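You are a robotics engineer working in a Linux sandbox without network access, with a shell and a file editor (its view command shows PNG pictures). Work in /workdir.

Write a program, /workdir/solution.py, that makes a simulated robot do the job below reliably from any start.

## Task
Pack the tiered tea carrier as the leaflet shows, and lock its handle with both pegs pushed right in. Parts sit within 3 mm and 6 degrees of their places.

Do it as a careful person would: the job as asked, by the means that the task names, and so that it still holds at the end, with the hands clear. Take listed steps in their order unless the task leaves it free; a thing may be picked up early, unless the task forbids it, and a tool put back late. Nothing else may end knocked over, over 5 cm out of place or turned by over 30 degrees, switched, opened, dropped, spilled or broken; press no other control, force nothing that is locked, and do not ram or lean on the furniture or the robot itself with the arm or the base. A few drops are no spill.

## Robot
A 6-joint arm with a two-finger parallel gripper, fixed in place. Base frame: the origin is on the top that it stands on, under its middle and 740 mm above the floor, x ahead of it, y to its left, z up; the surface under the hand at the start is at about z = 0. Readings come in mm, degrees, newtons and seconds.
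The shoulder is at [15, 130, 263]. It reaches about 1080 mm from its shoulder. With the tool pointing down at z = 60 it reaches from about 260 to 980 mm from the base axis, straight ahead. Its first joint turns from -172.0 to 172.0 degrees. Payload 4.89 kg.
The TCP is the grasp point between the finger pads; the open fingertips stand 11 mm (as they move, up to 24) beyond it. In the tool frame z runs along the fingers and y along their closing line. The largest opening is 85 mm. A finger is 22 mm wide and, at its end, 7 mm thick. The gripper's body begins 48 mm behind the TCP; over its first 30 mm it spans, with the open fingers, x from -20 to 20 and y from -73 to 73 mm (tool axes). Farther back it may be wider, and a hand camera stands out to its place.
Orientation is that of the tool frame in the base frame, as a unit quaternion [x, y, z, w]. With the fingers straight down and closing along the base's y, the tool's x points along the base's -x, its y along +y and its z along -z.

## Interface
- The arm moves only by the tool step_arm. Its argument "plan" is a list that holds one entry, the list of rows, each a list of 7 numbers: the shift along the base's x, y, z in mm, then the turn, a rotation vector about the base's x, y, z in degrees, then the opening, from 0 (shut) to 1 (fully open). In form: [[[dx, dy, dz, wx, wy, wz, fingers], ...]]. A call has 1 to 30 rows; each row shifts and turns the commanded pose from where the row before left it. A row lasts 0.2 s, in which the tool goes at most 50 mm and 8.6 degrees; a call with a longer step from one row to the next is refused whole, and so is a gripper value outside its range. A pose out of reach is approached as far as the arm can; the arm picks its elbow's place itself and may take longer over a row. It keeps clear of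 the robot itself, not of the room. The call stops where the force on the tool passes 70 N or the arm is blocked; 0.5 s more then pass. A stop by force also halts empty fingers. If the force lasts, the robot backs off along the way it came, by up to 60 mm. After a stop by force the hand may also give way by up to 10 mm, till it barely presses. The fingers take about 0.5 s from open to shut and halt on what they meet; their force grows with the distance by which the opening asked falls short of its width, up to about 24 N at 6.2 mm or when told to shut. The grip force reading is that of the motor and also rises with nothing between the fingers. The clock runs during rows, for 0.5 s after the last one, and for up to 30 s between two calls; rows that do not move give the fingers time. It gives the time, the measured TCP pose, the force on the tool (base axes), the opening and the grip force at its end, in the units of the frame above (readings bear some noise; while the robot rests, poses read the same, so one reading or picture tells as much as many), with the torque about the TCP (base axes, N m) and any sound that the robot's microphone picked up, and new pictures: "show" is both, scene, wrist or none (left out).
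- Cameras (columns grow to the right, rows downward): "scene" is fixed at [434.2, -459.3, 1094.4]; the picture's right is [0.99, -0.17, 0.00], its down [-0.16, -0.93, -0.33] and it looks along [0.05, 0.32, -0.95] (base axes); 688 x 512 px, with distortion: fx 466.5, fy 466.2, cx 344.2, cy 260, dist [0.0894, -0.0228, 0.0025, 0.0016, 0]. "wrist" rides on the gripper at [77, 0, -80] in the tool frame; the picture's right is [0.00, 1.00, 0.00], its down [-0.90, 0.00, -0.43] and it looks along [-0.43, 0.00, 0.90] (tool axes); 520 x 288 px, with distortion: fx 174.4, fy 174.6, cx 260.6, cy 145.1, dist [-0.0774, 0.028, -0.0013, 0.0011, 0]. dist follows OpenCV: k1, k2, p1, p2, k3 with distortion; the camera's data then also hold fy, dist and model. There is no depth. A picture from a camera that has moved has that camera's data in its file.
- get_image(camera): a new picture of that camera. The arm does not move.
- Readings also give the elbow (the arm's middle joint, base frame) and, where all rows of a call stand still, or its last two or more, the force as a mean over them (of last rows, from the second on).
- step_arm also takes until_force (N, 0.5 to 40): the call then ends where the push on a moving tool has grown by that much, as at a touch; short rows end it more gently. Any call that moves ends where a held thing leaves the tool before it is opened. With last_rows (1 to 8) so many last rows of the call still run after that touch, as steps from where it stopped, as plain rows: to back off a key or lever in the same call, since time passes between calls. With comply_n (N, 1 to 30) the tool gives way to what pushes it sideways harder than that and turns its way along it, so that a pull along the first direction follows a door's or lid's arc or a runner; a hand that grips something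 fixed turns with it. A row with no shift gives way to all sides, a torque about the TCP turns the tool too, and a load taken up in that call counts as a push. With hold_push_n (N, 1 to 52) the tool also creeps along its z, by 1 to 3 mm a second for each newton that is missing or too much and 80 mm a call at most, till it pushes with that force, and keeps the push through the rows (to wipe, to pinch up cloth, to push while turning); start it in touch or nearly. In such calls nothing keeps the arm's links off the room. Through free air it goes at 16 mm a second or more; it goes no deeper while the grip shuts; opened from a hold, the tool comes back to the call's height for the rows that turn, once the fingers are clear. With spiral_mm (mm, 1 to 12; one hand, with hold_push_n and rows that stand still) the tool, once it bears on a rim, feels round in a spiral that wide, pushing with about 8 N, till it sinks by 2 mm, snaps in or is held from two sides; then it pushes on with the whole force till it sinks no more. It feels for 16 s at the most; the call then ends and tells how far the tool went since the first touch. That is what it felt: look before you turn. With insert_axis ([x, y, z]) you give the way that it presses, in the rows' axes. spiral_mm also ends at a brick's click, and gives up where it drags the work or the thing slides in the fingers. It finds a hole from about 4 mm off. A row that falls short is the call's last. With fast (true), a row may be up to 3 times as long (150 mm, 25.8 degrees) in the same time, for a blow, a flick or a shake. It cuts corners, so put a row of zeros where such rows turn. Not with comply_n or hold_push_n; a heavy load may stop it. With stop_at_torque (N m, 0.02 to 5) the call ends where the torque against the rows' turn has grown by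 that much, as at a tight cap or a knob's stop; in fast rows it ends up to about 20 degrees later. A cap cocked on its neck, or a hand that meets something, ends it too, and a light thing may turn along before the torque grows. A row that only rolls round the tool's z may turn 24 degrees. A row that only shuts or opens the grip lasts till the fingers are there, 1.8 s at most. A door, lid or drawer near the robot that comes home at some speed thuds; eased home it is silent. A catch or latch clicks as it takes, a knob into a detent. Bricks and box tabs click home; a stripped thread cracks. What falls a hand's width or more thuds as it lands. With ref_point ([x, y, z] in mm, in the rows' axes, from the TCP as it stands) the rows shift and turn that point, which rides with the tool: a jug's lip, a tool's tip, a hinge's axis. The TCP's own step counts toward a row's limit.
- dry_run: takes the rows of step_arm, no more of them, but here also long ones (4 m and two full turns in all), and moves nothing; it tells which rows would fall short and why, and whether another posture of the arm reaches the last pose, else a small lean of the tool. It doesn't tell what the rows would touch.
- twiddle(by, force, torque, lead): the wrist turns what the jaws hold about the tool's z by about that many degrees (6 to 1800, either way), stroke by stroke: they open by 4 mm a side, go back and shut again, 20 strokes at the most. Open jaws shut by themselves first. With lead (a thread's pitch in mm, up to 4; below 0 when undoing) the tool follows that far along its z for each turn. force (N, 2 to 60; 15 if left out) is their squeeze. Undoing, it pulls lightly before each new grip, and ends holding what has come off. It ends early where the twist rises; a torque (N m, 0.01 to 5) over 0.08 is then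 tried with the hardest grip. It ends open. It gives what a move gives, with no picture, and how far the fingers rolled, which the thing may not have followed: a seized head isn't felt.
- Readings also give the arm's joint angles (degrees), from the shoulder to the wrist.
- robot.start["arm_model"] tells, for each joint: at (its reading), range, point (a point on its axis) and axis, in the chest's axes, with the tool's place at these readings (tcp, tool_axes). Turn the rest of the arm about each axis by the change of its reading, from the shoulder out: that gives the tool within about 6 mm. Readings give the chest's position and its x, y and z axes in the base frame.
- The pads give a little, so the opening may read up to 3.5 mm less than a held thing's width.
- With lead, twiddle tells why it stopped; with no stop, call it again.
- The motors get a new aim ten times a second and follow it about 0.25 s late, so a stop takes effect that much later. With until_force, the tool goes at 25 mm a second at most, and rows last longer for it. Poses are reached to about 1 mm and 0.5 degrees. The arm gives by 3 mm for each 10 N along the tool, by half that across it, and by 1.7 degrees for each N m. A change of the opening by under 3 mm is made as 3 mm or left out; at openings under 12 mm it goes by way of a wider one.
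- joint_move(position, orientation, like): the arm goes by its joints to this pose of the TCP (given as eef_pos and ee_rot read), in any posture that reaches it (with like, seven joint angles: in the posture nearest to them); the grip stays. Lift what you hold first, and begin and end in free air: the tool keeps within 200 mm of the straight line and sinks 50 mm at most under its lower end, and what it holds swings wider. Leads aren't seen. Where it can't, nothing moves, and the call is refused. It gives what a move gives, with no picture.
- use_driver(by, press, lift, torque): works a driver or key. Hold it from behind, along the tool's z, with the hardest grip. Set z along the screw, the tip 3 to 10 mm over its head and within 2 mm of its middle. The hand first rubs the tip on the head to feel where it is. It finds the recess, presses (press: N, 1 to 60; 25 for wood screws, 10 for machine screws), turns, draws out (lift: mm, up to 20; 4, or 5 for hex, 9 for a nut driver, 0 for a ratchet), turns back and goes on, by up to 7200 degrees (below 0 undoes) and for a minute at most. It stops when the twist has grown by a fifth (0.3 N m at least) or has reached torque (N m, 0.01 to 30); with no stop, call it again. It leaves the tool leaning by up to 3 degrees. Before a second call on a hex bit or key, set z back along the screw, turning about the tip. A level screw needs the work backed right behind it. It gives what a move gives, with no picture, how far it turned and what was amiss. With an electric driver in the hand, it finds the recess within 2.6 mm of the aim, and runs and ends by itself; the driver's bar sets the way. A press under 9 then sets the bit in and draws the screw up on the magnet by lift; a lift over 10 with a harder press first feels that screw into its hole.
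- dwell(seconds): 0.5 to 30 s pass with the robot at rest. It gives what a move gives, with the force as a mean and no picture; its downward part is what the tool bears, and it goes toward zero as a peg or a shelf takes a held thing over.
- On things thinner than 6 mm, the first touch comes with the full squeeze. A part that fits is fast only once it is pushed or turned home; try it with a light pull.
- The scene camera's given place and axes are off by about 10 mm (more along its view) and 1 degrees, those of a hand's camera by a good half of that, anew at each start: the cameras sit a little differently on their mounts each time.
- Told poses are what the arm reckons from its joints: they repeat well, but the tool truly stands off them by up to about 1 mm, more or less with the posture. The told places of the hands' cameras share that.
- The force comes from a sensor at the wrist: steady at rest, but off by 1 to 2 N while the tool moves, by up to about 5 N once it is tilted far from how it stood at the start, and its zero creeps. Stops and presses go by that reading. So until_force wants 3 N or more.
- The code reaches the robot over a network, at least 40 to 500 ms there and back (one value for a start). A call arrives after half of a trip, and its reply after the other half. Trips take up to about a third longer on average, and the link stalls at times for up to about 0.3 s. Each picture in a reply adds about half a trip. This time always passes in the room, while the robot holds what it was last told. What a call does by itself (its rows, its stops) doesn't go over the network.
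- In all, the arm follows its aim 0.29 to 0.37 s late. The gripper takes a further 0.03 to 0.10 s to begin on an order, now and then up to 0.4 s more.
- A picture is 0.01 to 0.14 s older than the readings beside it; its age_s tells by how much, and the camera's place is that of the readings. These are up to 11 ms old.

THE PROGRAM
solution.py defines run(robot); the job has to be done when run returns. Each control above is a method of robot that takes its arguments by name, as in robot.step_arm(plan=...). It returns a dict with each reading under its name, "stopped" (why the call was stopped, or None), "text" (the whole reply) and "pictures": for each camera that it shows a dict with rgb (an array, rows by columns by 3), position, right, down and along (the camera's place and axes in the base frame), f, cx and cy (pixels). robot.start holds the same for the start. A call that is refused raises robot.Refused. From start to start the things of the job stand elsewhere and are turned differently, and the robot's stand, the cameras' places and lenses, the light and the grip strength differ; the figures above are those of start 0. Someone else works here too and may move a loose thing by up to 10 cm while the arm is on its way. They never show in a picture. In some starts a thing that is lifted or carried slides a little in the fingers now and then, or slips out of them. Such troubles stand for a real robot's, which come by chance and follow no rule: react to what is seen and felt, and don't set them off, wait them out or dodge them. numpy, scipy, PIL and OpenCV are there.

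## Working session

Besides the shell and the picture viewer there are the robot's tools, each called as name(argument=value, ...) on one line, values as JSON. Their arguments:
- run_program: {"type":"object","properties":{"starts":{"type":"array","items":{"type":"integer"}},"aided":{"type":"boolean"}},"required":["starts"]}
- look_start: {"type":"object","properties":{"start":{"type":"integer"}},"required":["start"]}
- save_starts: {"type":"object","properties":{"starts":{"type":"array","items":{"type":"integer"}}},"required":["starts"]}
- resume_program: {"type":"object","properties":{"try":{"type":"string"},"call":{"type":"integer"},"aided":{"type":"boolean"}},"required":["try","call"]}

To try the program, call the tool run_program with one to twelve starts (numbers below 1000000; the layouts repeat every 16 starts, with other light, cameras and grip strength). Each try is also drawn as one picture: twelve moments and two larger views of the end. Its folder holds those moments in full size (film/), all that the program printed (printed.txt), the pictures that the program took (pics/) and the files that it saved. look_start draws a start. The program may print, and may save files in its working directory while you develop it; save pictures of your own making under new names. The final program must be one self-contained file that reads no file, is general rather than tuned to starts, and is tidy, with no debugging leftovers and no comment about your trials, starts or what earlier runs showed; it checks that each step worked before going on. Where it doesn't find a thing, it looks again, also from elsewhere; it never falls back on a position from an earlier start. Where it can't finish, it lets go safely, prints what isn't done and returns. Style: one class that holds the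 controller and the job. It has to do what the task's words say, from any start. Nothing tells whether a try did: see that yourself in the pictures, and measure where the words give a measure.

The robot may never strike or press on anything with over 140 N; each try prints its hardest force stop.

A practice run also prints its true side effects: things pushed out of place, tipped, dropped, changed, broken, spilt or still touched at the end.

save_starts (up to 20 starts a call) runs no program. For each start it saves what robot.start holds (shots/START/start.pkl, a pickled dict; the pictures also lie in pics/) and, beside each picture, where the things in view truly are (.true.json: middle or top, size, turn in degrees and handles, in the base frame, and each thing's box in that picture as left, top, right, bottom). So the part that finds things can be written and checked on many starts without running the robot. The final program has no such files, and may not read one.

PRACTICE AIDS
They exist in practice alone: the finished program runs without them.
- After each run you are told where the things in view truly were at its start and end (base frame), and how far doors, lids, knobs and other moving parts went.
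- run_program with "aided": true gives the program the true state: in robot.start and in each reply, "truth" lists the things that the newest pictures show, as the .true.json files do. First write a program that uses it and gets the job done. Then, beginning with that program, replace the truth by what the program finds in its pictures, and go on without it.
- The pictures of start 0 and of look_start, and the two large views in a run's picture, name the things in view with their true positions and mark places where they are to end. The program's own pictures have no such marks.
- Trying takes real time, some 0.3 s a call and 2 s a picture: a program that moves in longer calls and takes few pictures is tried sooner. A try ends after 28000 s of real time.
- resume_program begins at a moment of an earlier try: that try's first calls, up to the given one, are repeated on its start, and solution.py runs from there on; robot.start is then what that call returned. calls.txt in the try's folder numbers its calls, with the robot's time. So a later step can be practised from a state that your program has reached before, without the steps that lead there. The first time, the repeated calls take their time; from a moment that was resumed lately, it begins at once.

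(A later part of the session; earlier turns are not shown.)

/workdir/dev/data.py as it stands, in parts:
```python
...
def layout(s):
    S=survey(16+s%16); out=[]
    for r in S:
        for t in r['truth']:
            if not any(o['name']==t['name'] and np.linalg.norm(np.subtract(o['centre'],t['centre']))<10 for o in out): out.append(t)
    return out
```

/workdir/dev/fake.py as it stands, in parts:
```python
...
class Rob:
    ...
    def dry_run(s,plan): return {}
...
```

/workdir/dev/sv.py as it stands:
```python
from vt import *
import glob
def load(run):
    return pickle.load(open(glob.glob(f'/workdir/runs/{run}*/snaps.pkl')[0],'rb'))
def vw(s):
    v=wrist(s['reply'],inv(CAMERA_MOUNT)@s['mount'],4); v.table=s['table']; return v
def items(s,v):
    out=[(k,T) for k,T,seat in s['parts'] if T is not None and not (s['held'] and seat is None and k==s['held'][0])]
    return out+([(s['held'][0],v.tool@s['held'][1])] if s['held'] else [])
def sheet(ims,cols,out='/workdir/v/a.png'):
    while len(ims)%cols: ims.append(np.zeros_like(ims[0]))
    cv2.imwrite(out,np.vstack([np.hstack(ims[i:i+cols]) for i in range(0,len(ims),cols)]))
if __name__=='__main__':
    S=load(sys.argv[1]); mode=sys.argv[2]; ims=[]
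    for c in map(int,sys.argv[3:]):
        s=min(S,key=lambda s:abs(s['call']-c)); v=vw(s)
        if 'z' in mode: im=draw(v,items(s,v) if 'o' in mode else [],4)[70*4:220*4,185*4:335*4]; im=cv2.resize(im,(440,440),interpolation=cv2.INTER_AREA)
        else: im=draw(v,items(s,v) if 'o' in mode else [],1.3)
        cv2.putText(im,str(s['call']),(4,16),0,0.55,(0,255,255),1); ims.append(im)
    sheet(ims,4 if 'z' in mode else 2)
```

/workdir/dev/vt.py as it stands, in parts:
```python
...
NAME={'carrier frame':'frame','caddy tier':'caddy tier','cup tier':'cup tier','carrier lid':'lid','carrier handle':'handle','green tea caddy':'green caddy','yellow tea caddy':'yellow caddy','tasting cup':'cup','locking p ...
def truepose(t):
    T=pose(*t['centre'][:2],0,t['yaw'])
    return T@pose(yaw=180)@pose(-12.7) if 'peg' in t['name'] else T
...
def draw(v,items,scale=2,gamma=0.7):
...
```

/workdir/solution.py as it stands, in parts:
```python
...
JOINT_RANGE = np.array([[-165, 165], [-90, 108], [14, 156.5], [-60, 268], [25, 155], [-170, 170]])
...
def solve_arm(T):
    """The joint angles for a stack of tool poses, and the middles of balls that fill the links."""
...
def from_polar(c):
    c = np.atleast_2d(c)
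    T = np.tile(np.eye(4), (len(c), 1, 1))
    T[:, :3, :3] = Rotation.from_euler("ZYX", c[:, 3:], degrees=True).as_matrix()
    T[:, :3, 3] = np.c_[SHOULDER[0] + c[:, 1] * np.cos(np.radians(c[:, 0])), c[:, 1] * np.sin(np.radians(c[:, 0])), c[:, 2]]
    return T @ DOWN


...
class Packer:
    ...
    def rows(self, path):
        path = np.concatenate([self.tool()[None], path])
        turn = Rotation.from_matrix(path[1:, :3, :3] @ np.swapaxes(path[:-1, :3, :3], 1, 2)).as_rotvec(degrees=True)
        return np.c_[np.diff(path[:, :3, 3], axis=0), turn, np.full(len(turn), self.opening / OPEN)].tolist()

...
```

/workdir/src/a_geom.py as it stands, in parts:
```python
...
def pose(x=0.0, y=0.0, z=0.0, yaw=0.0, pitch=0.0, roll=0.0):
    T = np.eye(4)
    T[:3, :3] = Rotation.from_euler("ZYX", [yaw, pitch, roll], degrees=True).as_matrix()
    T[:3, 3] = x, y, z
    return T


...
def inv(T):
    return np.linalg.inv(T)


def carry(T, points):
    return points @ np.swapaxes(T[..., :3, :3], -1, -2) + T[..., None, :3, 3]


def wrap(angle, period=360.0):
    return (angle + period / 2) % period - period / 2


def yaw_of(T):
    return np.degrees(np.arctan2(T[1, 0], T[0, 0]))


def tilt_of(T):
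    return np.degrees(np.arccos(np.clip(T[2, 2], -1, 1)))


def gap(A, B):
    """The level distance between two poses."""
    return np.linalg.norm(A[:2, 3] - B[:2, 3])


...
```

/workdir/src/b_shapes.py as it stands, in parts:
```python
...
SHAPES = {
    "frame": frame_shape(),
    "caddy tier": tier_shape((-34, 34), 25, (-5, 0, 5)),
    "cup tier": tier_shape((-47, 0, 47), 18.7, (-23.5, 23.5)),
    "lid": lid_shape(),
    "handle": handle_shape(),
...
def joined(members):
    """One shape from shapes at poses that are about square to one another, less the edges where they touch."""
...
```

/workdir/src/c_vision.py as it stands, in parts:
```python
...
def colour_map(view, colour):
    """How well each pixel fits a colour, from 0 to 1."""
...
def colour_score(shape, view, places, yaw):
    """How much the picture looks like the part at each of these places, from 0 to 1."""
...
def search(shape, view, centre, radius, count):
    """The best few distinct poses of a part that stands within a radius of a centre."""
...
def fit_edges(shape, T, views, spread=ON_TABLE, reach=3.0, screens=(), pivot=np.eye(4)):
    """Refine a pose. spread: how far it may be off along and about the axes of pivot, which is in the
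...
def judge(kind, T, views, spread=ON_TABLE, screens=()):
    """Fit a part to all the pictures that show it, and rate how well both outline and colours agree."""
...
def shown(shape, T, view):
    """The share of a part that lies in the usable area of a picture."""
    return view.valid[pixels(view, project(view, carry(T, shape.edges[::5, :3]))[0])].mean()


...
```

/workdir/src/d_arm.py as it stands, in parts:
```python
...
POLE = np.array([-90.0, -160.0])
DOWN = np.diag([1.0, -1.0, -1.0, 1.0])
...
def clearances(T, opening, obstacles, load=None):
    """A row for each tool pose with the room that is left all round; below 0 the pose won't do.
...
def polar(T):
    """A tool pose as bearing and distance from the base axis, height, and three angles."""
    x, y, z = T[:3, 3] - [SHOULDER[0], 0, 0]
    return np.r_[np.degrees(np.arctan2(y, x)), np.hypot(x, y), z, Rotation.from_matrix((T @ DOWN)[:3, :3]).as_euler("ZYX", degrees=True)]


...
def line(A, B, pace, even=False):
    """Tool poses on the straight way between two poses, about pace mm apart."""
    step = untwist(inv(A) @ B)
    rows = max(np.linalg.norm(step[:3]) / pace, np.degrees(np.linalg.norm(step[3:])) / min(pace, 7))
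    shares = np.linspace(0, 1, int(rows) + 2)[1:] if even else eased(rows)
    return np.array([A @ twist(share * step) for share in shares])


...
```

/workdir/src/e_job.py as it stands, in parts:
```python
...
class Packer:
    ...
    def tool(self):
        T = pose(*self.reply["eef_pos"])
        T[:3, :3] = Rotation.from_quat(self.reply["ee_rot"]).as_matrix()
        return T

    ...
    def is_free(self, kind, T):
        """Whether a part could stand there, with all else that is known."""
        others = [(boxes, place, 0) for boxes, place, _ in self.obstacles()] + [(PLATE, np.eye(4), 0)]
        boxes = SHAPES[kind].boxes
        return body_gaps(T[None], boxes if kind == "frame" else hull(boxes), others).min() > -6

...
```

```bash
cd /workdir/dev && export OMP_NUM_THREADS=1 && cat > t16.py <<'E'
from sv import *
import os
MID={'caddy tier':(0,0,25.5),'cup tier':(0,0,25.5),'lid':(0,0,15.5),'handle':(0,0,26),'green caddy':(0,0,16.5),'yellow caddy':(0,0,16.5),'cup':(0,0,16.5),'peg':(12.7,0,10)}
def episodes(runs):
    for d in runs:
        S=pickle.load(open(d+'/snaps.pkl','rb')); ep=[]
        for s in S+[dict(held=None)]:
            if s['held']: ep.append(s)
            elif ep: yield os.path.basename(d),ep; ep=[]
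def truth(s,kind,T):
    c=carry(T,np.array([MID[kind]],float))[0]
    ts=[t for t in s['reply'].get('truth',[]) if NAME.get(t['name'])==kind]
    if not ts: return None
    t=min(ts,key=lambda t:np.linalg.norm(c-t['centre']))
    return t if np.linalg.norm(c-t['centre'])<25 else None
def err(s,kind,T,pivot):
    t=truth(s,kind,T)
    if t is None: return None
    c=carry(T,np.array([MID[kind]],float))[0]
    R=pose(yaw=yaw_of(T@pivot))[:3,:3]
    per=SHAPES[kind].period
    return np.r_[(c-t['centre'])@R, wrap(yaw_of(T)-t['yaw'],180) if per else 0, tilt_of(T), t['tilt']]
if __name__=='__main__':
    want=sys.argv[1].split(',')
    for run,ep in episodes(sorted(glob.glob('/workdir/runs/012_*'))):
        kind,nom,pivot=ep[0]['held']
        if not any(w in kind for w in want): continue
        out=[]
        for s in ep[:4]:
            e=err(s,kind,vw(s).tool@nom,pivot)
            out.append('-' if e is None else ' '.join(f'{x:4.1f}' for x in e[:4])+f' t{e[4]:.1f}/{e[5]:.0f}')
        print(run[9:],kind[:5],'|'.join(out))
E
python3 t16.py tier,lid,handle
```

```text
0 caddy  0.2  0.1  1.0 -0.3 t0.4/0| 0.4  0.3  0.3 -0.2 t0.2/0| 0.2  0.7  1.0  0.3 t0.6/0
0 cup t  0.3 -0.2  0.5  0.2 t0.1/0| 0.2 -0.8  0.4  0.1 t0.3/0| 0.3 -0.2 -0.0  0.7 t0.4/0|-0.3 -0.1  0.8  0.7 t0.6/0
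0 lid -1.0 -0.2  0.5 -0.3 t0.5/0|-0.8 -0.5  0.1 -0.4 t0.9/1|-0.4 -0.2  0.6 -0.4 t0.7/1|-0.3 -0.4  0.3  0.1 t0.4/0
0 handl -1.9  0.3 -0.6 -0.2 t0.3/0|-1.2  0.7  0.0 -0.2 t1.2/1|-1.3 -0.1 -0.9 -0.3 t1.2/1
1 caddy -0.3 -0.3  0.4 -0.1 t0.4/0| 0.0  0.6  2.3 -0.1 t0.6/0|-0.6  0.0  2.6 -0.2 t0.7/0|-0.3 -0.3  2.8  0.3 t0.6/0
1 cup t -0.6 -0.3  0.5  0.4 t0.1/0|-0.0 -0.0  0.3 -0.2 t0.0/0|-0.3  0.4  0.8  0.2 t0.3/0|-0.1 -0.6  1.2 -0.2 t0.3/0
1 lid -1.0 -0.5 -0.6 -0.9 t0.3/0|-0.1  0.1 -0.6 -0.7 t0.6/1|-0.4  0.4 -0.6 -1.2 t0.4/0|-0.8  0.6 -0.1 -0.8 t0.1/0
1 handl -0.0 -0.0  0.7 -0.3 t0.2/0| 0.4 -0.2  0.3  0.1 t0.1/0| 0.3 -0.2  1.2 -0.2 t0.4/0
11 caddy -0.1  0.5 -0.1  0.1 t0.1/0| 0.4 -0.5  0.2 -0.2 t0.4/1| 0.1 -0.2  0.3  0.3 t0.2/0|-0.1 -0.1  0.8 -0.2 t0.0/0
11 cup t -0.4 -0.5 -0.0  0.2 t0.4/0| 0.5  0.1 -0.7 -0.2 t0.5/1|-0.1 -0.3 -0.1 -0.3 t0.2/0|-0.2 -0.2 -0.6  0.2 t0.8/1
11 lid  0.5  0.0  0.1  0.0 t0.3/0| 0.2 -0.6  0.8  0.2 t0.4/1|-0.4 -0.1  0.2  0.7 t0.3/1| 0.3 -0.5  0.8  0.7 t0.3/0
11 handl -0.5 -0.2  0.9 -0.2 t0.3/0|-0.0 -0.8  0.5 -0.4 t0.8/1|-0.2 -0.3 -0.1  0.1 t0.7/1
12 caddy -0.6  0.4 -0.1 -0.2 t0.2/0|-0.1  0.1  0.2 -0.5 t0.2/1|-1.0  0.7 -0.2 -0.5 t0.3/0
12 cup t -0.4  0.7  0.9  0.6 t0.2/0|-0.7  0.7  0.7  0.2 t0.8/1|-0.8  0.8  0.6  0.6 t0.7/1|-1.0  0.1  0.7  0.5 t1.8/2
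12 lid  0.4  0.7 -0.1  0.4 t0.3/0|-0.7  0.7 -0.5 -0.2 t0.6/0|-0.6  1.1 -0.6 -0.1 t0.7/0|-0.3  0.0 -0.2  0.3 t1.0/1
12 handl  0.4  0.7  0.6  0.3 t0.3/0| 1.0 -0.1  0.9  0.3 t1.9/2| 0.7  0.8  0.5  0.3 t1.4/1| 0.3  0.3  0.5 -0.3 t1.6/1
13 caddy -0.4 -0.3 -0.4  0.3 t0.2/0|-0.2  0.5  0.4 -0.3 t0.5/1|-0.4 -0.4  0.6 -0.2 t0.4/1|-0.2  0.3  0.3  0.2 t0.3/1
13 cup t  0.4  0.4  0.1  0.2 t0.3/0| 0.1  0.2 -0.3 -0.1 t0.3/0| 0.3  0.1  0.1 -0.1 t0.3/0| 0.5  0.2 -0.1 -0.0 t0.6/0
13 lid  0.7  0.6 -1.0  0.2 t0.1/0| 0.4  0.2 -0.4  0.6 t0.4/0| 0.8 -0.0 -0.8  1.1 t0.2/0| 0.2  0.4 -0.4  0.6 t0.4/0
13 handl -0.7 -0.2  1.1 -0.1 t0.4/0|-0.9  0.3  0.8  0.2 t0.6/1|-0.8 -0.7  0.6 -0.3 t0.6/1
15 caddy -0.2  0.0  0.5 -0.2 t0.1/0| 0.2 -0.2  3.9 -0.1 t0.9/1|-0.1  0.5  4.0 -0.1 t0.8/1| 0.6  0.3  4.2 -0.1 t1.7/2
15 cup t -0.6 -0.3 -0.5  0.3 t0.1/0| 0.5  0.0  3.8  0.3 t0.3/1|-0.0 -0.4  3.6 -0.3 t0.4/1| 0.3  0.1  3.5  0.3 t0.6/0
15 lid -0.1  0.1  0.0  0.7 t0.1/0| 0.2 -0.2 -0.3  0.7 t0.2/0| 0.1 -0.3 -0.3  0.8 t0.2/0| 0.0  0.1  0.3  0.8 t0.3/0
15 handl  0.4 -0.2 -0.1  0.4 t0.1/0|-0.4  0.3  3.0  0.1 t0.8/1| 0.1  0.7  3.4  0.1 t0.8/1
2 caddy -0.2  0.4  0.9  0.2 t0.2/1| 0.5  0.2  0.4  0.2 t0.5/0| 0.9 -0.4  0.7 -0.2 t0.2/0
2 cup t -0.4 -0.4  0.7  0.5 t0.1/0|-0.3 -0.0 -0.2  0.6 t0.7/0| 0.4  0.2  0.2 -0.0 t0.7/0|-0.9  0.1  0.0  0.5 t0.3/0
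2 lid  0.1 -0.2  0.4  0.2 t0.2/0| 0.3 -0.0  0.8 -0.2 t0.0/0|-0.0  0.0  0.1 -0.2 t0.5/1|-0.1 -0.2  0.4  0.5 t0.5/0
2 handl  0.3 -0.1  0.1  0.2 t0.1/0| 1.1 -0.5 -0.0  0.1 t0.7/1| 1.8 -0.4  0.5  0.6 t1.4/2
5 caddy  0.9  0.1  0.8 -0.3 t0.3/0| 0.6 -0.2  0.1  0.3 t0.2/0| 0.2  0.3  0.6  0.3 t0.2/0| 0.9  0.1  0.6  0.4 t0.1/0
9 caddy -0.0  0.4 -0.2  0.4 t0.1/0| 0.4  0.2  0.5 -0.1 t0.3/1| 0.1 -0.0  0.1 -0.1 t0.4/1| 0.1  0.0  0.3 -0.2 t0.1/0
9 cup t  0.8  0.1  0.4  0.1 t0.3/0| 0.6 -0.1  0.1 -0.2 t0.7/1| 0.4  0.1  0.9  0.3 t0.3/0| 0.3 -0.4  0.4  0.3 t0.9/1
9 lid  0.1 -0.6  0.5  0.2 t0.3/0| 0.1  0.3  1.0  0.1 t0.4/0|-0.4 -0.0  0.7 -0.4 t0.4/0| 0.2 -0.4  0.7 -0.2 t1.5/1
9 handl -0.8 -0.0 -0.1  0.3 t0.5/0|-0.6 -0.5  0.2 -0.0 t0.6/1|-0.1 -0.0  0.1 -0.5 t0.9/1
```

```bash
cd /workdir/dev && export OMP_NUM_THREADS=1 && python3 t16.py peg; python3 t16.py "n caddy,w caddy,cup" | grep -v "cup t" | awk -F'|' '{print $1 "|" $NF}' | sed 's/  */ /g; s/ 0.0 t/ t/g' | paste - - | cut -c1-130
```

```text
0 peg  0.5  0.3  0.1 -0.1 t0.2/1| 0.7  0.0 -0.7  0.5 t1.0/1| 0.3 -0.1 -0.2 -0.0 t1.4/2
0 peg  0.0 -0.1 -0.2  0.2 t0.4/1|-0.7  0.0  1.6 -0.3 t1.5/0|-0.3  0.7  1.5  0.2 t1.5/0
1 peg -0.3 -0.5 -0.2  0.0 t0.3/1|-0.2 -0.2 -0.2 -0.1 t1.3/1|-0.3 -0.3 -0.0 -0.4 t1.4/2
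1 peg -0.7  0.3 -0.3  0.0 t0.1/0| 0.1 -0.3  1.2  0.1 t1.5/1|-0.6  0.3  1.5  0.1 t0.5/1
11 peg -1.1  0.4  0.1 -1.1 t0.5/1|-1.0 -0.7  0.2 -0.7 t0.2/0|-1.5 -0.8  0.7 -0.6 t0.9/1|-1.6 -0.6  0.6 -0.7 t2.6/2
12 peg -0.1  0.5 -0.3 -0.1 t0.3/0|-0.1  0.7 -0.1 -0.1 t0.5/0|-0.7  0.6  0.1  0.5 t1.5/2
12 peg -1.3  0.1 -0.1  0.6 t0.1/0|-1.2 -0.3 -0.4  0.0 t0.5/0|-0.8  0.3 -1.0  0.5 t3.0/3|-0.9  0.2 -0.5  0.0 t0.5/1
13 peg -0.5 -0.0 -0.4  0.6 t0.1/0|-0.3  0.0  0.4  0.8 t1.0/1|-0.7 -0.0  0.1  0.9 t3.4/4
13 peg  0.3 -0.3  0.3 -0.5 t0.2/0| 0.1  0.4  0.6 -0.4 t1.7/2| 0.3  0.5  0.0 -0.4 t0.9/1| 0.1  0.0  0.2 -0.4 t3.7/4
15 peg -0.4  0.3  0.2  0.0 t0.1/1| 0.0  0.8  2.1  0.4 t1.0/0| 0.0  0.4  2.1  0.3 t1.6/1|-0.8  0.0  1.8  0.3 t5.2/4
2 peg  1.4  0.4 -0.9  0.4 t0.2/0| 1.5  0.0 -0.4 -0.4 t0.1/0| 1.5 -0.9 -0.3 -0.3 t1.2/1
2 peg  0.7 -0.3  0.0  0.1 t0.5/0| 0.3  0.8 -0.2 -0.5 t1.2/1| 0.9  0.2  0.1  0.0 t0.2/0
9 peg  0.7 -0.4 -0.5  0.2 t0.2/1|-0.5  0.3 -0.7  0.1 t0.2/1|-0.1  0.7 -1.1  0.1 t2.5/3
9 peg -0.4  0.1 -0.0  0.3 t0.3/0| 0.3  0.2 -0.4  0.2 t0.6/0| 0.6 -0.2  0.1  0.2 t2.4/2
0 green 0.4 -0.1 -0.6 t0.1/0| 0.7 -0.2 -0.3 t0.4/0	0 yello -0.3 -0.5 0.1 t0.2/0| 0.2 -0.5 -0.0 t1.3/1
0 cup -0.7 -0.1 0.2 t0.2/0|-0.5 0.8 0.2 t3.1/4	0 cup 0.4 -0.4 0.3 t0.4/0| 0.9 1.5 -3.2 t1.8/4
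0 cup 0.2 0.3 -0.1 t0.3/1| 1.1 0.8 -4.8 t4.5/6	1 green -0.0 0.4 0.5 t0.3/0|-0.5 -0.6 1.0 t0.4/1
1 yello 0.2 -0.3 0.0 t0.2/0|1 yello 0.2 -0.3 0.0 t0.2/0	1 yello -1.3 0.2 1.0 t0.1/0|-1.1 0.4 0.4 t0.8/1
1 cup -1.1 0.0 -0.2 t0.2/0|-1.5 0.0 -0.5 t3.6/3	1 cup -0.8 0.3 0.3 t0.1/0|-0.0 0.1 0.1 t3.5/4
1 cup -0.4 -0.1 0.4 t0.4/0|-0.1 -0.3 -0.1 t0.4/1	11 green 0.9 -0.8 0.3 t0.4/0| 0.3 -0.3 0.1 t1.0/1
11 yello -0.6 -0.3 0.4 t0.1/0|-0.3 -0.5 -0.2 t0.2/0	11 cup -0.4 -0.5 0.5 t0.5/0|-1.4 -0.0 1.0 t2.5/3
11 cup -0.9 0.3 0.6 t0.3/0|-1.3 0.7 1.1 t0.9/1	11 cup -0.8 -0.2 -0.0 t0.2/0|-0.3 0.1 -0.0 t0.7/1
12 green -0.8 0.7 0.5 t0.2/0| 0.1 -0.5 0.5 t1.5/1	12 yello 0.5 0.1 0.3 t0.2/0| 0.5 0.2 0.5 t0.6/1
12 cup -0.9 0.5 -0.3 t0.4/1|-0.6 -0.0 0.4 t1.5/2	12 cup -1.8 -0.2 0.6 t0.3/1|-1.1 0.6 -0.1 t0.4/1
12 cup -0.7 1.3 1.1 t0.2/0|-1.2 1.0 0.3 t1.8/2	13 green 0.1 -0.4 0.3 t0.3/0|-0.3 -0.5 0.4 t1.0/1
13 yello -0.2 -0.3 1.0 t0.2/0|-0.7 0.3 1.0 t1.3/1	13 cup -0.5 -0.6 0.1 t0.4/0|-0.8 -0.0 -0.3 t8.6/9
13 cup -1.7 0.2 0.5 t0.5/0|-1.6 0.4 0.6 t1.8/2	13 cup -0.8 -0.1 1.0 t0.3/0| 0.4 0.3 1.0 t6.2/6
15 green 0.7 -0.1 -0.1 t0.2/0| 0.6 -0.8 -0.1 t0.2/0	15 yello 0.7 0.2 0.2 t0.4/0| 0.9 0.6 5.6 t1.3/1
15 cup 1.1 0.0 0.9 t0.1/0| 0.6 0.1 0.9 t0.4/0	15 cup -0.5 0.3 -0.3 t0.3/0|-0.2 0.3 -0.7 t1.5/1
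15 cup -0.3 -0.6 -0.6 t0.3/0| 0.4 0.4 0.2 t0.8/1	2 green 0.8 0.4 0.1 t0.2/0| 0.4 -0.6 -0.9 t0.8/1
2 yello 0.8 -0.4 0.3 t0.2/0| 1.4 -0.0 -0.1 t0.9/1	2 cup 0.4 0.3 0.9 t0.0/0|-0.8 0.3 0.2 t2.7/2
2 cup 0.8 -0.1 0.3 t0.1/0| 0.0 0.2 0.1 t1.0/1	2 cup 0.2 -0.3 -0.0 t0.1/1| 0.2 -0.6 -0.1 t0.3/1
5 green -0.2 -0.4 -0.3 t0.1/0| 0.5 -0.5 0.3 t1.0/1	5 yello 0.8 0.1 -0.1 t0.2/0|-0.2 -0.1 0.4 t1.8/2
9 green 1.0 0.5 0.3 t0.1/0| 0.5 -0.1 0.1 t0.7/1	9 yello 0.9 0.5 0.5 t0.2/0| 0.4 -0.3 0.2 t0.9/1
9 cup -0.4 0.0 0.6 t0.2/0|-0.1 0.4 0.2 t3.6/4	9 cup -0.1 0.2 -0.4 t0.2/0| 0.4 -0.6 -0.7 t2.7/3
9 cup -0.7 -0.3 0.9 t0.1/1|-0.9 -0.2 0.6 t1.0/1	
```

```bash
cd /workdir/runs && ls 012_start12 | head; sed -n '/GRASP peg (.(-20/,$p' 012_start12/log.txt | cut -c1-100 | head -24; sed -n '245,256p' 012_start12/calls.txt | cut -c1-250
```

```text
calls.txt
film
film.png
log.txt
pics
printed.txt
snaps.pkl
solution.py
[226] GRASP peg ('(-20 667 28 157 -8 -0)', 1) cpu 0.1 t 653.0
[227]  track peg True (-1.2 0.3 -0.8) 0.77
[228]  track peg True (0.2 0.0 -0.1) 0.71
[230]  shut 16.0
[231]  held (-0.7 -0.0 -0.1)(-0.1 -0.5 0.2) 0.89 open 16.0
[234]  held (0.2 0.1 0.1)(0.0 1.3 -0.3) 0.84 open 16.0
[234]  carrier (-1.5 1.3 0.0)(-0.0 -0.0 0.5) True 0.78/78
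[235]  held (0.0 0.0 0.1)(-0.0 -0.2 -0.0) 0.84 open 16.0
[235]  carrier (-0.2 0.2 -0.0)(-0.0 0.0 -0.0) True 0.87/53
[238] TROUBLE the peg doesn't go into its hole
[242]  held (0.1 -0.0 0.1)(-0.0 0.2 -0.0) 0.84 open 16.0
[242]  carrier (0.1 -0.3 -0.0)(0.0 -0.0 0.1) True 0.85/94
[243]  held (0.0 -0.0 0.0)(-0.0 -0.1 0.2) 0.84 open 16.0
[243]  carrier (-0.2 0.2 -0.0)(0.0 0.0 0.0) True 0.89/53
[246] TROUBLE the peg doesn't go into its hole
[250]  held (0.1 -0.0 0.1)(-0.0 -0.0 -0.0) 0.84 open 16.0
[250]  carrier (0.1 0.0 -0.0)(-0.0 0.0 -0.1) True 0.86/105
[251]  held (-0.0 0.0 -0.0)(-0.0 -0.2 -0.0) 0.84 open 16.0
[251]  carrier (-0.1 0.1 0.0)(-0.0 0.0 0.1) True 0.87/55
[256]  carrier (0.6 -0.5 -0.4)(-0.0 -0.0 0.1) True 0.76/307
[256]  PEG 13.2
[263]  carrier (-1.4 -0.0 -0.3)(-0.0 -0.0 -0.0) True 0.79/332
[263]  PEG -0.1
[263] real 1205 cpu 133
245 698.7 s step_arm
246 700.4 s step_arm
247 700.6 s dry_run
248 703.5 s step_arm
249 703.8 s dry_run
250 706.9 s step_arm
251 709.9 s step_arm
252 711.9 s step_arm
253 714.8 s step_arm
254 716.1 s step_arm
255 718.1 s step_arm
256 720.0 s step_arm
```

```bash
cd /workdir/runs && cut -c1-260 012_start7/log.txt | head -8; grep -h "dry:" 012_start*/log.txt | cut -c1-200 | tail -4; sed -n '/GRASP handle/,/SEAT handle/p' 012_start15/log.txt | cut -c1-100 | head -14; cd ../dev; export OMP_NUM_THREADS=1; python3 - <<'E'
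from sv import *
S=load('012_start7')
for s in S: print(s['call'],polar(vw(s).tool).round(),s['reply']['joint angles'])
for st in (7,13):
  print([(NAME.get(t['name'],t['name'])[:8],*polar(pose(*t['centre'])@DOWN)[:2].round().astype(int).tolist()) for t in layout(st)])
E
```

```text
[1]   dry: would fall short: row 21, 22, 23 (row 21: the arm would meet the robot's body; short by 16.0 mm and 6.0 degrees; another posture of the arm reaches the last pose)
[12]   dry: would fall short: row 6, 7, 8, 9, 10, 11, 12, 13 (row 6: the arm would meet the robot's body; short by 5.0 mm and 1.0 degrees; no clear posture reaches the last pose from here)
[13]   dry: would fall short: row 7, 8, 9, 10, 11 (row 7: the arm would meet the robot's body; short by 20.0 mm and 5.0 degrees; no clear posture reaches the last pose from here; it does with the tool turned by [
[14]   dry: would fall short: row 9, 10 (row 9: the arm would meet the robot's body; short by 11.0 mm and 3.0 degrees; no clear posture reaches the last pose from here; it does with the tool turned by [-14.0, 5.0
[14] run
    Packer(robot).pack()
    ~~~~~~~~~~~~~~~~~~^^
  File "solution.py", line 1352, in pack
[1]   dry: would fall short: row 21, 22, 23 (row 21: the arm would meet the robot's body; short by 16.0 mm and 6.0 degrees; another posture of the arm reaches the last pose)
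[12]   dry: would fall short: row 6, 7, 8, 9, 10, 11, 12, 13 (row 6: the arm would meet the robot's body; short by 5.0 mm and 1.0 degrees; no clear posture reaches the last pose from here)
[13]   dry: would fall short: row 7, 8, 9, 10, 11 (row 7: the arm would meet the robot's body; short by 20.0 mm and 5.0 degrees; no clear posture reaches the last pose from here; it does with the tool
[14]   dry: would fall short: row 9, 10 (row 9: the arm would meet the robot's body; short by 11.0 mm and 3.0 degrees; no clear posture reaches the last pose from here; it does with the tool turned by
[157] GRASP handle ('(7 371 50 -178 0 -0)', 1) cpu 0.1 t 457.4
[158]  track handle True (-0.2 0.4 -0.1) 0.59
[159]  track handle True (-0.0 -0.1 0.1) 0.6
[161]  shut 0.0
[161] TROUBLE the fingers didn't close on the handle
[165] GRASP handle ('(7 370 50 -178 -0 -0)', 1) cpu 0.1 t 474.4
[166]  track handle False False False
[194] hunted handle (458.0 -43.6 -0.0)
[195] GRASP handle ('(-6 400 50 -178 -0 -0)', 1) cpu 0.1 t 566.6
[196]  track handle True (-0.5 -0.2 0.0) 0.64
[197]  track handle True (0.2 -0.1 -0.1) 0.61
[199]  shut 17.6
[200]  held (-0.3 -0.2 0.0)(0.7 -0.2 -0.1) 0.68 open 17.6
[202]  held (0.3 -0.2 -3.5)(-0.0 -0.1 0.1) 0.70 open 17.6
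3 [-94. 480. 380.  86. -10.   0.] [-108.4, 2.3, 0.0, 95.5, 88.2, 92.5, -14.6]
5 [-69. 500. 380. 111. -10.  -0.] [-83.4, 5.1, 0.0, 92.4, 87.9, 92.4, -14.2]
7 [-34. 459. 380. 146. -10.  -0.] [-49.5, -0.2, 0.0, 97.9, 87.5, 92.7, -15.2]
9 [-24. 401. 340.  66. -10.   0.] [-49.4, -13.7, 0.0, 116.9, 98.8, 81.2, 64.0]
11 [-64. 400. 341. -19. -10.   0.] [-89.8, -18.4, 0.0, 122.2, 107.1, 80.6, 110.0]
[('frame', -43, 539), ('caddy ti', -22, 439), ('green ca', -99, 385), ('yellow c', -33, 317), ('cup tier', -56, 274), ('cup', -76, 983), ('cup', -87, 878), ('cup', -94, 678), ('lid', -68, 676), ('handle', -83, 463), ('peg', -70, 542), ('peg', -73, 772)]
[('frame', -40, 532), ('caddy ti', -41, 796), ('green ca', -28, 866), ('yellow c', -18, 927), ('cup tier', -16, 709), ('cup', -34, 350), ('cup', -76, 301), ('cup', -64, 428), ('lid', -14, 240), ('handle', -16, 468), ('peg', -48, 447), ('peg', -57, 386), ('leaflet', -71, 595)]
```

View /workdir/runs/012_start7/film.png

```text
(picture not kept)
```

```bash
cd /workdir && cat > dev/p3.py <<'E'

import pickle,re
def run(robot):
    p=Packer(robot); rng=np.random.default_rng(int(abs(robot.start['eef_pos'][0])*10)); out=[]
    a=polar(p.tool())
    while len(out)<330:
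        mid=np.array([rng.uniform(-60,-20),rng.uniform(400,600),rng.uniform(250,400),0,0,0.]); 
        b=np.array([rng.uniform(-125,-55),rng.uniform(230,750),rng.choice([rng.uniform(30,120),rng.uniform(120,420)]),0,rng.uniform(-45,45),0])
        if rng.random()<0.25: b[0]=rng.uniform(-60,110); b[1]=rng.uniform(170,330); mid[0]=b[0]
        b[3]=b[0]+rng.uniform(-180,180); b[3]=a[3]-a[0]+b[0]+wrap(b[3]-b[0]-(a[3]-a[0])); mid[3]=b[3]-b[0]+mid[0]; mid[4]=b[4]/2
        path=np.r_[from_polar(a+np.linspace(0,1,5)[1:,None]*(mid-a)),from_polar(mid+np.linspace(0,1,27)[1:,None]**0.6*(b-mid))]
        arm=solve_arm(path)
        if (arm.joints<JOINT_RANGE[:,0]).any() or (arm.joints>JOINT_RANGE[:,1]).any() or arm.forward.min()<60: continue
        try: r=robot.dry_run(plan=[p.rows(path)])
        except robot.Refused as e: print(e); continue
        out.append((path,r['text']))
    pickle.dump(out,open('dry.pkl','wb'))
E
cat src/[a-e]_*.py dev/p3.py > solution.py
```

```text
(no output)
```

run_program(starts=[7,13], aided=true)

```text
start 7: the program ran to its end; ended at 33 s after 330 calls; force stops 0; side effects: none; picture: runs/013_start7/film.png
truly, at the start (base frame, mm): carrier frame middle [454.0, -368.0, 84.0], turned -161.0 degrees; caddy tier middle [466.0, -166.0, 26.0], turned -82.0 degrees; green tea caddy middle [2.0, -381.0, 17.0], turned 154.0 degrees; yellow tea caddy middle [326.0, -173.0, 17.0], turned 177.0 degrees; cup tier middle [212.0, -228.0, 26.0], turned -87.0 degrees; tasting cup middle [296.0, -954.0, 17.0], turned 171.0 degrees; tasting cup middle [105.0, -877.0, 17.0], turned -33.0 degrees; tasting cup middle [12.0, -676.0, 17.0], turned 92.0 degrees; carrier lid middle [318.0, -625.0, 16.0], turned -7.0 degrees;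 carrier handle middle [118.0, -459.0, 26.0], turned -111.0 degrees; locking peg middle [244.0, -510.0, 10.0], turned 120.0 degrees; locking peg middle [285.0, -738.0, 10.0], turned 83.0 degrees
truly, at the end (base frame, mm): carrier frame middle [454.0, -368.0, 84.0], turned -161.0 degrees; caddy tier middle [466.0, -166.0, 26.0], turned -82.0 degrees; green tea caddy middle [2.0, -381.0, 17.0], turned 154.0 degrees; yellow tea caddy middle [326.0, -173.0, 17.0], turned 177.0 degrees; cup tier middle [212.0, -228.0, 26.0], turned -87.0 degrees; tasting cup middle [296.0, -954.0, 17.0], turned 171.0 degrees; tasting cup middle [105.0, -877.0, 17.0], turned -33.0 degrees; tasting cup middle [12.0, -676.0, 17.0], turned 92.0 degrees; carrier lid middle [318.0, -625.0, 16.0], turned -7.0 degrees; carrier handle middle [118.0, -459.0, 26.0], turned -111.0 degrees; locking peg middle [244.0, -510.0, 10.0], turned 120.0 degrees; locking peg middle [285.0, -738.0, 10.0], turned 83.0 degrees

start 13: the program ran to its end; ended at 115 s after 330 calls; force stops 0; side effects: none; picture: runs/013_start13/film.png
truly, at the start (base frame, mm): carrier frame middle [467.0, -342.0, 84.0], turned -95.0 degrees; caddy tier middle [655.0, -527.0, 26.0], turned -60.0 degrees; green tea caddy middle [821.0, -413.0, 17.0], turned 68.0 degrees; yellow tea caddy middle [939.0, -293.0, 17.0], turned 61.0 degrees; cup tier middle [743.0, -192.0, 26.0], turned -171.0 degrees; tasting cup middle [350.0, -196.0, 17.0], turned 61.0 degrees; tasting cup middle [131.0, -292.0, 17.0], turned 116.0 degrees; tasting cup middle [249.0, -384.0, 17.0], turned -86.0 degrees; carrier lid middle [293.0, -59.0, 16.0], turned 179.0 degrees; carrier handle middle [509.0, -132.0,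 26.0], turned 24.0 degrees; locking peg middle [359.0, -333.0, 10.0], turned 106.0 degrees; locking peg middle [269.0, -325.0, 10.0], turned 77.0 degrees; tea carrier leaflet middle [257.0, -561.0, 133.0], turned 180.0 degrees
truly, at the end (base frame, mm): carrier frame middle [467.0, -342.0, 84.0], turned -95.0 degrees; caddy tier middle [655.0, -527.0, 26.0], turned -60.0 degrees; green tea caddy middle [821.0, -413.0, 17.0], turned 68.0 degrees; yellow tea caddy middle [939.0, -293.0, 17.0], turned 61.0 degrees; cup tier middle [743.0, -192.0, 26.0], turned -171.0 degrees; tasting cup middle [350.0, -196.0, 17.0], turned 61.0 degrees; tasting cup middle [131.0, -292.0, 17.0], turned 116.0 degrees; tasting cup middle [249.0, -384.0, 17.0], turned -86.0 degrees; carrier lid middle [293.0, -59.0, 16.0], turned 179.0 degrees; carrier handle middle [509.0, -132.0, 26.0], turned 24.0 degrees; locking peg middle [359.0, -333.0, 10.0], turned 106.0 degrees; locking peg middle [269.0, -325.0, 10.0], turned 77.0 degrees; tea carrier leaflet middle [257.0, -561.0, 133.0], turned 180.0 degrees
```

```bash
cd /workdir/dev && export OMP_NUM_THREADS=1 && cat > t17.py <<'E'
from sv import *
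import re,collections
good=[];bad=[];why=collections.Counter()
for st in (7,13):
    for path,text in pickle.load(open(f'/workdir/runs/013_start{st}/dry.pkl','rb')):
        m=re.search(r'\(row (\d+): ([^;]*); short by ([\d.]+) mm and ([\d.]+)',text)
        if not m: good+=[(st,T) for T in path[4:]]; why['ok']+=1; continue
        k=int(m[1])-1; why[m[2]]+=1
        good+=[(st,T) for T in path[4:k]]
        if k>4: bad.append((st,path[k],m[2],float(m[3]),path[k-1]))
pickle.dump((good,bad),open('dry.pkl','wb'))
print(why)
G=np.array([T for _,T in good]); 
names=['q1l','q2l','q3l','q4l','q5l','q6l','q1h','q2h','q3h','q4h','q5h','q6h','fwd','pole','wr-up','plate','low','h-col','h-pole','h-up','h-fore','h-plate','floor']
for st in (7,13):
  B=[b for b in bad if b[0]==st and 'body' in b[2]]
  c=clearances(np.array([b[1] for b in B]),85,[]); print(st,len(B),'missed',(c.min(1)>0).sum())
  for b,row in list(zip(B,c)):
    if row.min()>0: print(polar(b[1])[:5].round(),solve_arm(b[1][None]).joints[0].round(),b[3],[(names[i],int(row[i])) for i in np.argsort(row[:-1])[:2]]) if np.random.rand()<0.18 else 0
c=clearances(G,85,[]); print({n:(int((c[:,i]<0).sum()),int(c[:,i].min())) for i,n in enumerate(names) if (c[:,i]<0).any()},len(G))
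E
python3 t17.py
```

```text
Counter({'ok': 376, "the arm would meet the robot's body": 218, 'joint 6 at its end (1 is at the shoulder)': 66})
7 102 missed 1
13 115 missed 1
{'fwd': (1, 0), 'pole': (1214, -105), 'h-pole': (4, -11), 'h-plate': (3, -4)} 13293
```

```bash
cd /workdir/dev && export OMP_NUM_THREADS=1 && cat > t18.py <<'E'
from sv import *
good,bad=pickle.load(open('dry.pkl','rb'))
G=np.array([T for _,T in good]); B=np.array([b[1] for b in bad if 'body' in b[2]])
ag,ab=solve_arm(G),solve_arm(B)
cg,cb=clearances(G,85,[]),clearances(B,85,[])
other=np.delete(cb,[13,22],1).min(1)>3
print('bad only by pole',other.sum())
im=np.full((700,1500,3),255,np.uint8)
def P(k,x,y): return int(k*500+x),int(690-y)
for k,name in enumerate(('upper','fore','wrist')):
    for arm,sel,col in ((ag,slice(None),(0,160,0)),(ab,other,(0,0,255))):
        pts=getattr(arm,name)[sel]; d=np.linalg.norm(pts[...,:2]-POLE,axis=2); i=d.argmin(1); r=np.arange(len(d))
        for dd,z in zip(d[r,i],pts[r,i,2]):
            if dd<240: cv2.circle(im,P(k,dd*2,z*0.8),1+(col[2]>0),col,-1)
    for x in range(0,240,20): cv2.putText(im,str(x),P(k,2*x,0),0,0.35,(0,0,0)); cv2.line(im,P(k,2*x,10),P(k,2*x,680),(220,220,220))
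for z in range(100,900,100): cv2.putText(im,str(z),P(0,0,z*0.8),0,0.4,(0,0,0))
cv2.imwrite('/workdir/v/a.png',im)
for T,row in zip(B,cb):
    if row.min()>0: print(polar(T)[:5].round(),solve_arm(T[None]).joints[0].round(),row.round()[12:])
E
python3 t18.py
```

```text
bad only by pole 213
[ 21. 211. 231. 117. -27.] [-38. -37. 144.  82.  79.  22.] [100. 106. 111. 262. 323.  54. 287.  10. 108. 106. 215.]
[ 45. 232. 223. 124. -21.] [-11. -43. 148.  90.  76.  43.] [ 77.  75.  88. 247. 323.  68. 314.   4. 114.  94. 207.]
```

View /workdir/v/a.png

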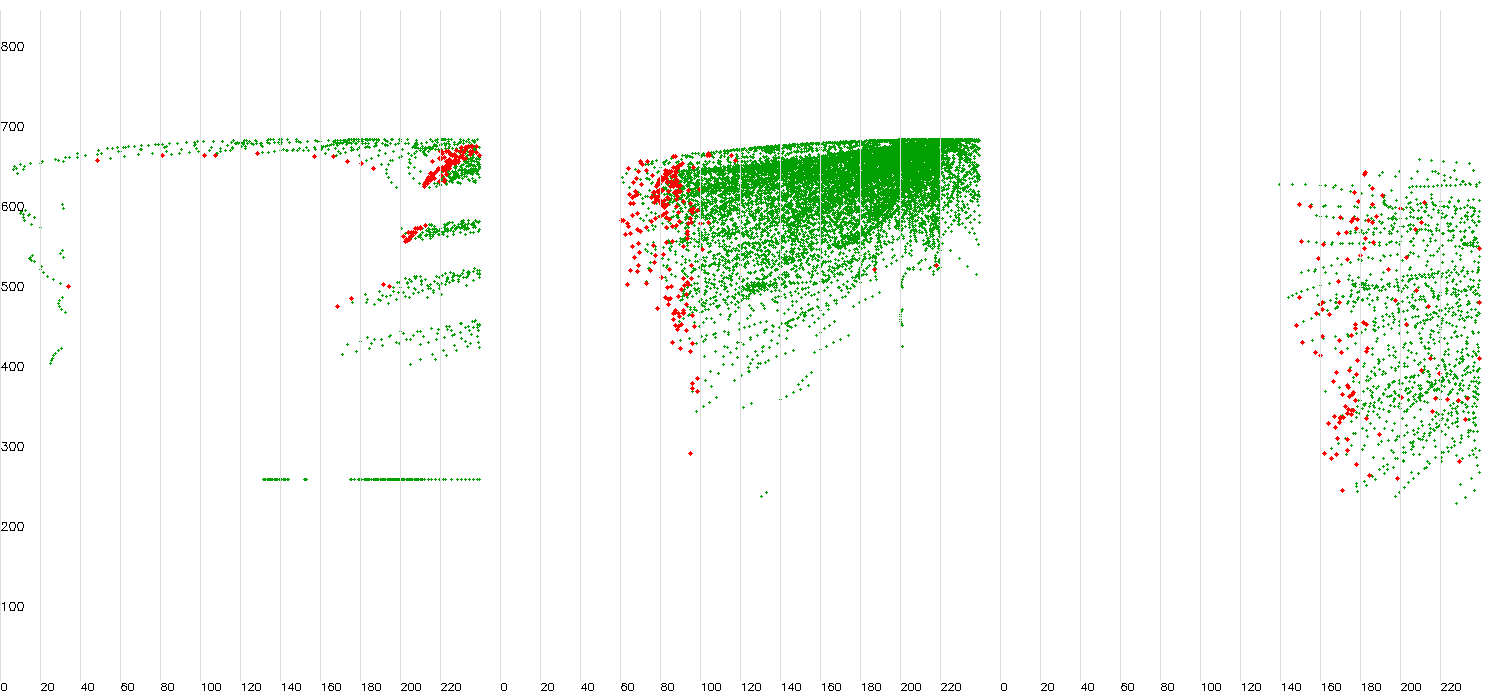

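```bash
cd /workdir/dev && export OMP_NUM_THREADS=1 && grep -h "track.*False" ../runs/012_start{0,1,2,9,11,12,13,15}/log.txt | head; python3 - <<'E'
from sv import *
S=load('012_start15'); ims=[]
for s in S:
    if 159<=s['call']<=194:
        v=vw(s); t=[t for t in s['reply']['truth'] if 'handle' in t['name']]
        if not t: continue
        T=truepose(t[0]); sh=SHAPES['handle']; f=judge('handle',T,[v])
        c=search(sh,v,T[:3,3],130,4)
        print(s['call'],t[0]['centre'],t[0]['yaw'],'shown %.2f share %.2f col %.2f'%(shown(sh,T,v),f.share,colour_score(sh,v,f.T[None,:3,3],yaw_of(f.T))[0]),[round(gap(x,T)) for x in c])
        if s['call'] in (166,168,171,194): 
            ims.append(draw(v,[('handle',T)],1.2))
            ims.append(cv2.resize(cv2.cvtColor((colour_map(v,'dark')*255).astype(np.uint8),cv2.COLOR_GRAY2BGR),None,fx=1.2,fy=1.2))
sheet(ims[:4],2)
E
```

```text
[124]  track cup False (-84.3 26.9 0.0) 0.19
[191]  track peg False (1.0 -1.8 -17.5) 0.7
[141]  track lid False (-66.2 -18.3 -178.7) 0.15
[143]  track lid False (13.3 0.1 0.2) 0.8
[166]  track handle False False False
159 [428.0, 46.0, 26.0] 2.0 shown 1.00 share 0.74 col 0.84 [1, 67, 64, 119]
166 [458.0, -44.0, 26.0] 2.0 shown 0.76 share 0.86 col 0.56 [8, 69, 54]
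168 [458.0, -44.0, 26.0] 2.0 shown 1.00 share 0.90 col 0.56 [4, 64, 58]
171 [458.0, -44.0, 26.0] 2.0 shown 1.00 share 0.69 col 0.66 [4, 69, 71]
173 [458.0, -44.0, 26.0] 2.0 shown 0.00 share 0.00 col 0.00 []
176 [458.0, -44.0, 26.0] 2.0 shown 0.00 share 0.00 col 0.00 []
179 [458.0, -44.0, 26.0] 2.0 shown 0.00 share 0.00 col 0.00 []
182 [458.0, -44.0, 26.0] 2.0 shown 0.00 share 0.00 col 0.00 []
184 [458.0, -44.0, 26.0] 2.0 shown 0.00 share 0.00 col 0.00 []
186 [458.0, -44.0, 26.0] 2.0 shown 0.31 share 0.00 col 0.12 [78]
188 [458.0, -44.0, 26.0] 2.0 shown 0.00 share 0.00 col 0.00 []
190 [458.0, -44.0, 26.0] 2.0 shown 0.00 share 0.00 col 0.00 []
192 [458.0, -44.0, 26.0] 2.0 shown 0.47 share 0.00 col 0.24 [48, 107, 87]
194 [458.0, -44.0, 26.0] 2.0 shown 0.94 share 0.91 col 0.86 [3, 69, 64]
```

View /workdir/v/a.png

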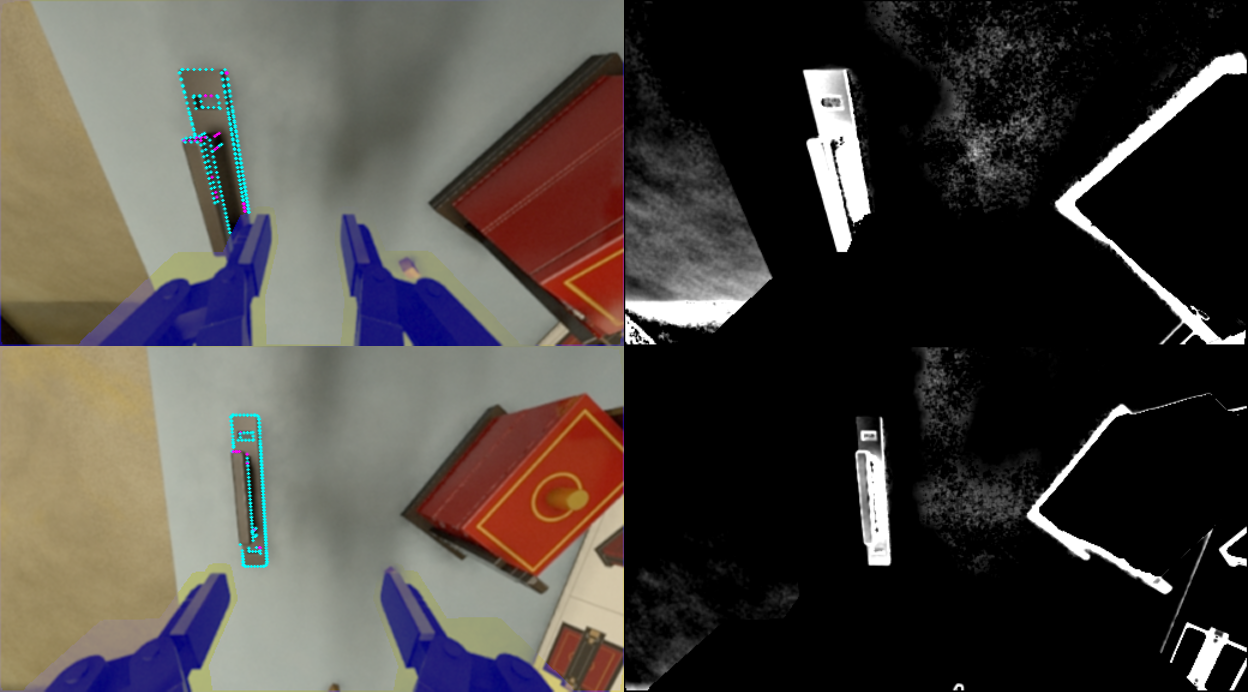

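```bash
cd /workdir/dev && export OMP_NUM_THREADS=1 && python3 - <<'E'
from sv import *
exec(open('/workdir/src/e_job.py').read())
S=load('012_start15')
for c in (166,168,171):
    s=[s for s in S if s['call']==c][0]; v=vw(s)
    p=Packer(SimpleNamespace(start=s['reply'])); p.room=s['room']
    for q,(k,T,seat) in zip(p.parts,s['parts']): q.T,q.seat=(None if k=='handle' else T),seat
    T0=pose(458,-44,0,2)
    for T in search(SHAPES['handle'],v,np.array([428,46,0.]),320 if c>166 else 130,4):
        f=judge('handle',T,[v]); print(c,(inv(T0)@T)[:2,3].round(1),round(wrap(yaw_of(T)-2,180),1),p.is_free('handle',T),'->',(inv(T0)@f.T)[:2,3].round(1),round(wrap(yaw_of(f.T)-2,180),1),round(f.share,2),round(f.quality,2))
E
```

```text
166 [-2.9 -7.4] -1.2 True -> [ 0.  -4.8] 0.3 0.58 0.32
166 [-69.3   2.8] -3.5 True -> [-65.1  -0.7] 0.3 0.25 0.11
166 [ -0.4 212. ] 55.6 False -> [  1.3 212.4] 57.2 0.03 0.01
166 [53.8  3. ] 19.2 True -> [57.6  4.7] 18.9 0.15 0.03
168 [-0.2 -4.2] 1.4 True -> [-0.4 -0.1] 0.2 0.89 0.5
168 [63.5 -0.1] 3.2 True -> [54.3  0.1] 0.3 0.38 0.19
168 [-48.  276.6] -35.8 False -> [-49.9 282.1] -35.7 0.12 0.02
168 [ 52.7 269.7] 55.2 False -> [ 51.1 275.9] 53.7 0.16 0.06
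171 [1.8 3.3] -0.8 True -> [-0.   4.7] -2.2 0.39 0.28
171 [68.8  2.5] 0.1 True -> [68.8  0.3] 0.6 0.21 0.12
171 [-71.    3.9] -1.7 True -> [-71.    2.7] -1.9 0.16 0.08
171 [ 54.8 263.4] 52.2 False -> [ 58.2 265.2] 54.5 0.14 0.06
```

```bash
cd /workdir/dev && export OMP_NUM_THREADS=1 && cat > t19.py <<'E'
from t16 import *
import collections
R=collections.defaultdict(list); Z=collections.defaultdict(list)
SL=(0.01,0.01,4,0.01,0.01,0.01)
for run,ep in episodes(sorted(glob.glob('/workdir/runs/012_*'))):
    kind,nom,pivot=ep[0]['held']; sh=SHAPES[kind]; g='tier' if 'tier' in kind else 'caddy' if 'caddy' in kind else kind
    v=vw(ep[0]); f=fit_edges(sh,v.tool@nom,[v],(1.5,1.5,.01,.01,.01,1.5),2.5)
    e0,e1=err(ep[0],kind,v.tool@nom,pivot),err(ep[0],kind,f.T,pivot)
    if e0 is None: continue
    R[g].append(np.r_[e0[[0,1,3]],e1[[0,1,3]],f.share,f.count])
    H=inv(v.tool)@f.T; cnt=f.count
    for s in ep[1:3]:
        v=vw(s); packed=[(SHAPES[k],seat) for k,T,seat in s['parts'] if seat is not None]; scr=[(joined(packed).boxes,s['parts'][0][1])]
        fits=[fit_edges(sh,v.tool@H@pose(z=-d),[v],SL,2,scr) for d in (0,3,6,9)]
        b=max(fits,key=lambda x:x.share-0.1*(x is not fits[0])); e=err(s,kind,b.T,pivot)
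        if e is not None: Z[g].append((round(e[2]-e0[2],1),round(b.share,2),round(b.count/cnt,1),round((inv(v.tool@H)@b.T)[2,3],1),run[9:],s['call']))
for g,r in R.items():
    r=np.array(r); print(g,len(r),'mean',r.mean(0)[:6].round(2),'rms',np.sqrt((r**2).mean(0))[:6].round(2),'share min',np.sort(r[:,6])[:2].round(2),'count',r[:,7].min().round())
    z=np.array([x[0] for x in Z[g]]); print('   z rms',z.std().round(2),z.mean().round(2),[tuple(map(str,x)) for x in Z[g] if abs(x[0])>1.5])
E
python3 t19.py | tr -d "'"
```

```text
tier 17 mean [-0.09  0.05  0.14 -0.25 -0.09  0.01] rms [0.45 0.36 0.29 0.44 0.55 0.33] share min [0.4  0.51] count 54.0
   z rms 0.74 -0.14 [(-1.7, 0.81, 1.0, -1.2, 2, 30)]
caddy 19 mean [ 0.23 -0.02  0.    0.03 -0.24  0.  ] rms [0.68 0.4  0.   0.69 0.47 0.  ] share min [0.55 0.66] count 21.0
   z rms 0.4 0.16 []
cup 24 mean [-0.43  0.02  0.   -0.49 -0.23  0.  ] rms [0.81 0.4  0.   0.87 0.57 0.  ] share min [0.42 0.45] count 38.0
   z rms 1.15 -0.18 [(-2.2, 0.1, 1.0, 1.7, 0, 113), (-3.9, 0.08, 0.5, -0.3, 0, 115), (-2.7, 0.19, 1.0, 2.5, 0, 129), (-4.7, 0.0, 0.5, -0.0, 0, 131)]
lid 8 mean [-0.04 -0.01  0.06 -0.23 -0.03  0.03] rms [0.61 0.45 0.47 0.65 0.41 0.29] share min [0.57 0.57] count 53.0
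   z rms 0.4 -0.01 []
handle 8 mean [-0.34  0.02  0.06 -0.2  -0.22  0.01] rms [0.82 0.29 0.27 0.72 0.35 0.3 ] share min [0.49 0.61] count 110.0
   z rms 0.64 -0.39 []
peg 14 mean [-0.08  0.06  0.04 -0.33 -0.22  0.02] rms [0.73 0.32 0.42 0.75 0.42 0.34] share min [0.62 0.62] count 16.0
   z rms 0.9 0.15 [(2.0, 0.8, 1.0, 0.2, 1, 218), (2.1, 0.78, 1.0, 1.3, 13, 186), (1.6, 0.8, 1.0, 1.1, 13, 187)]
```

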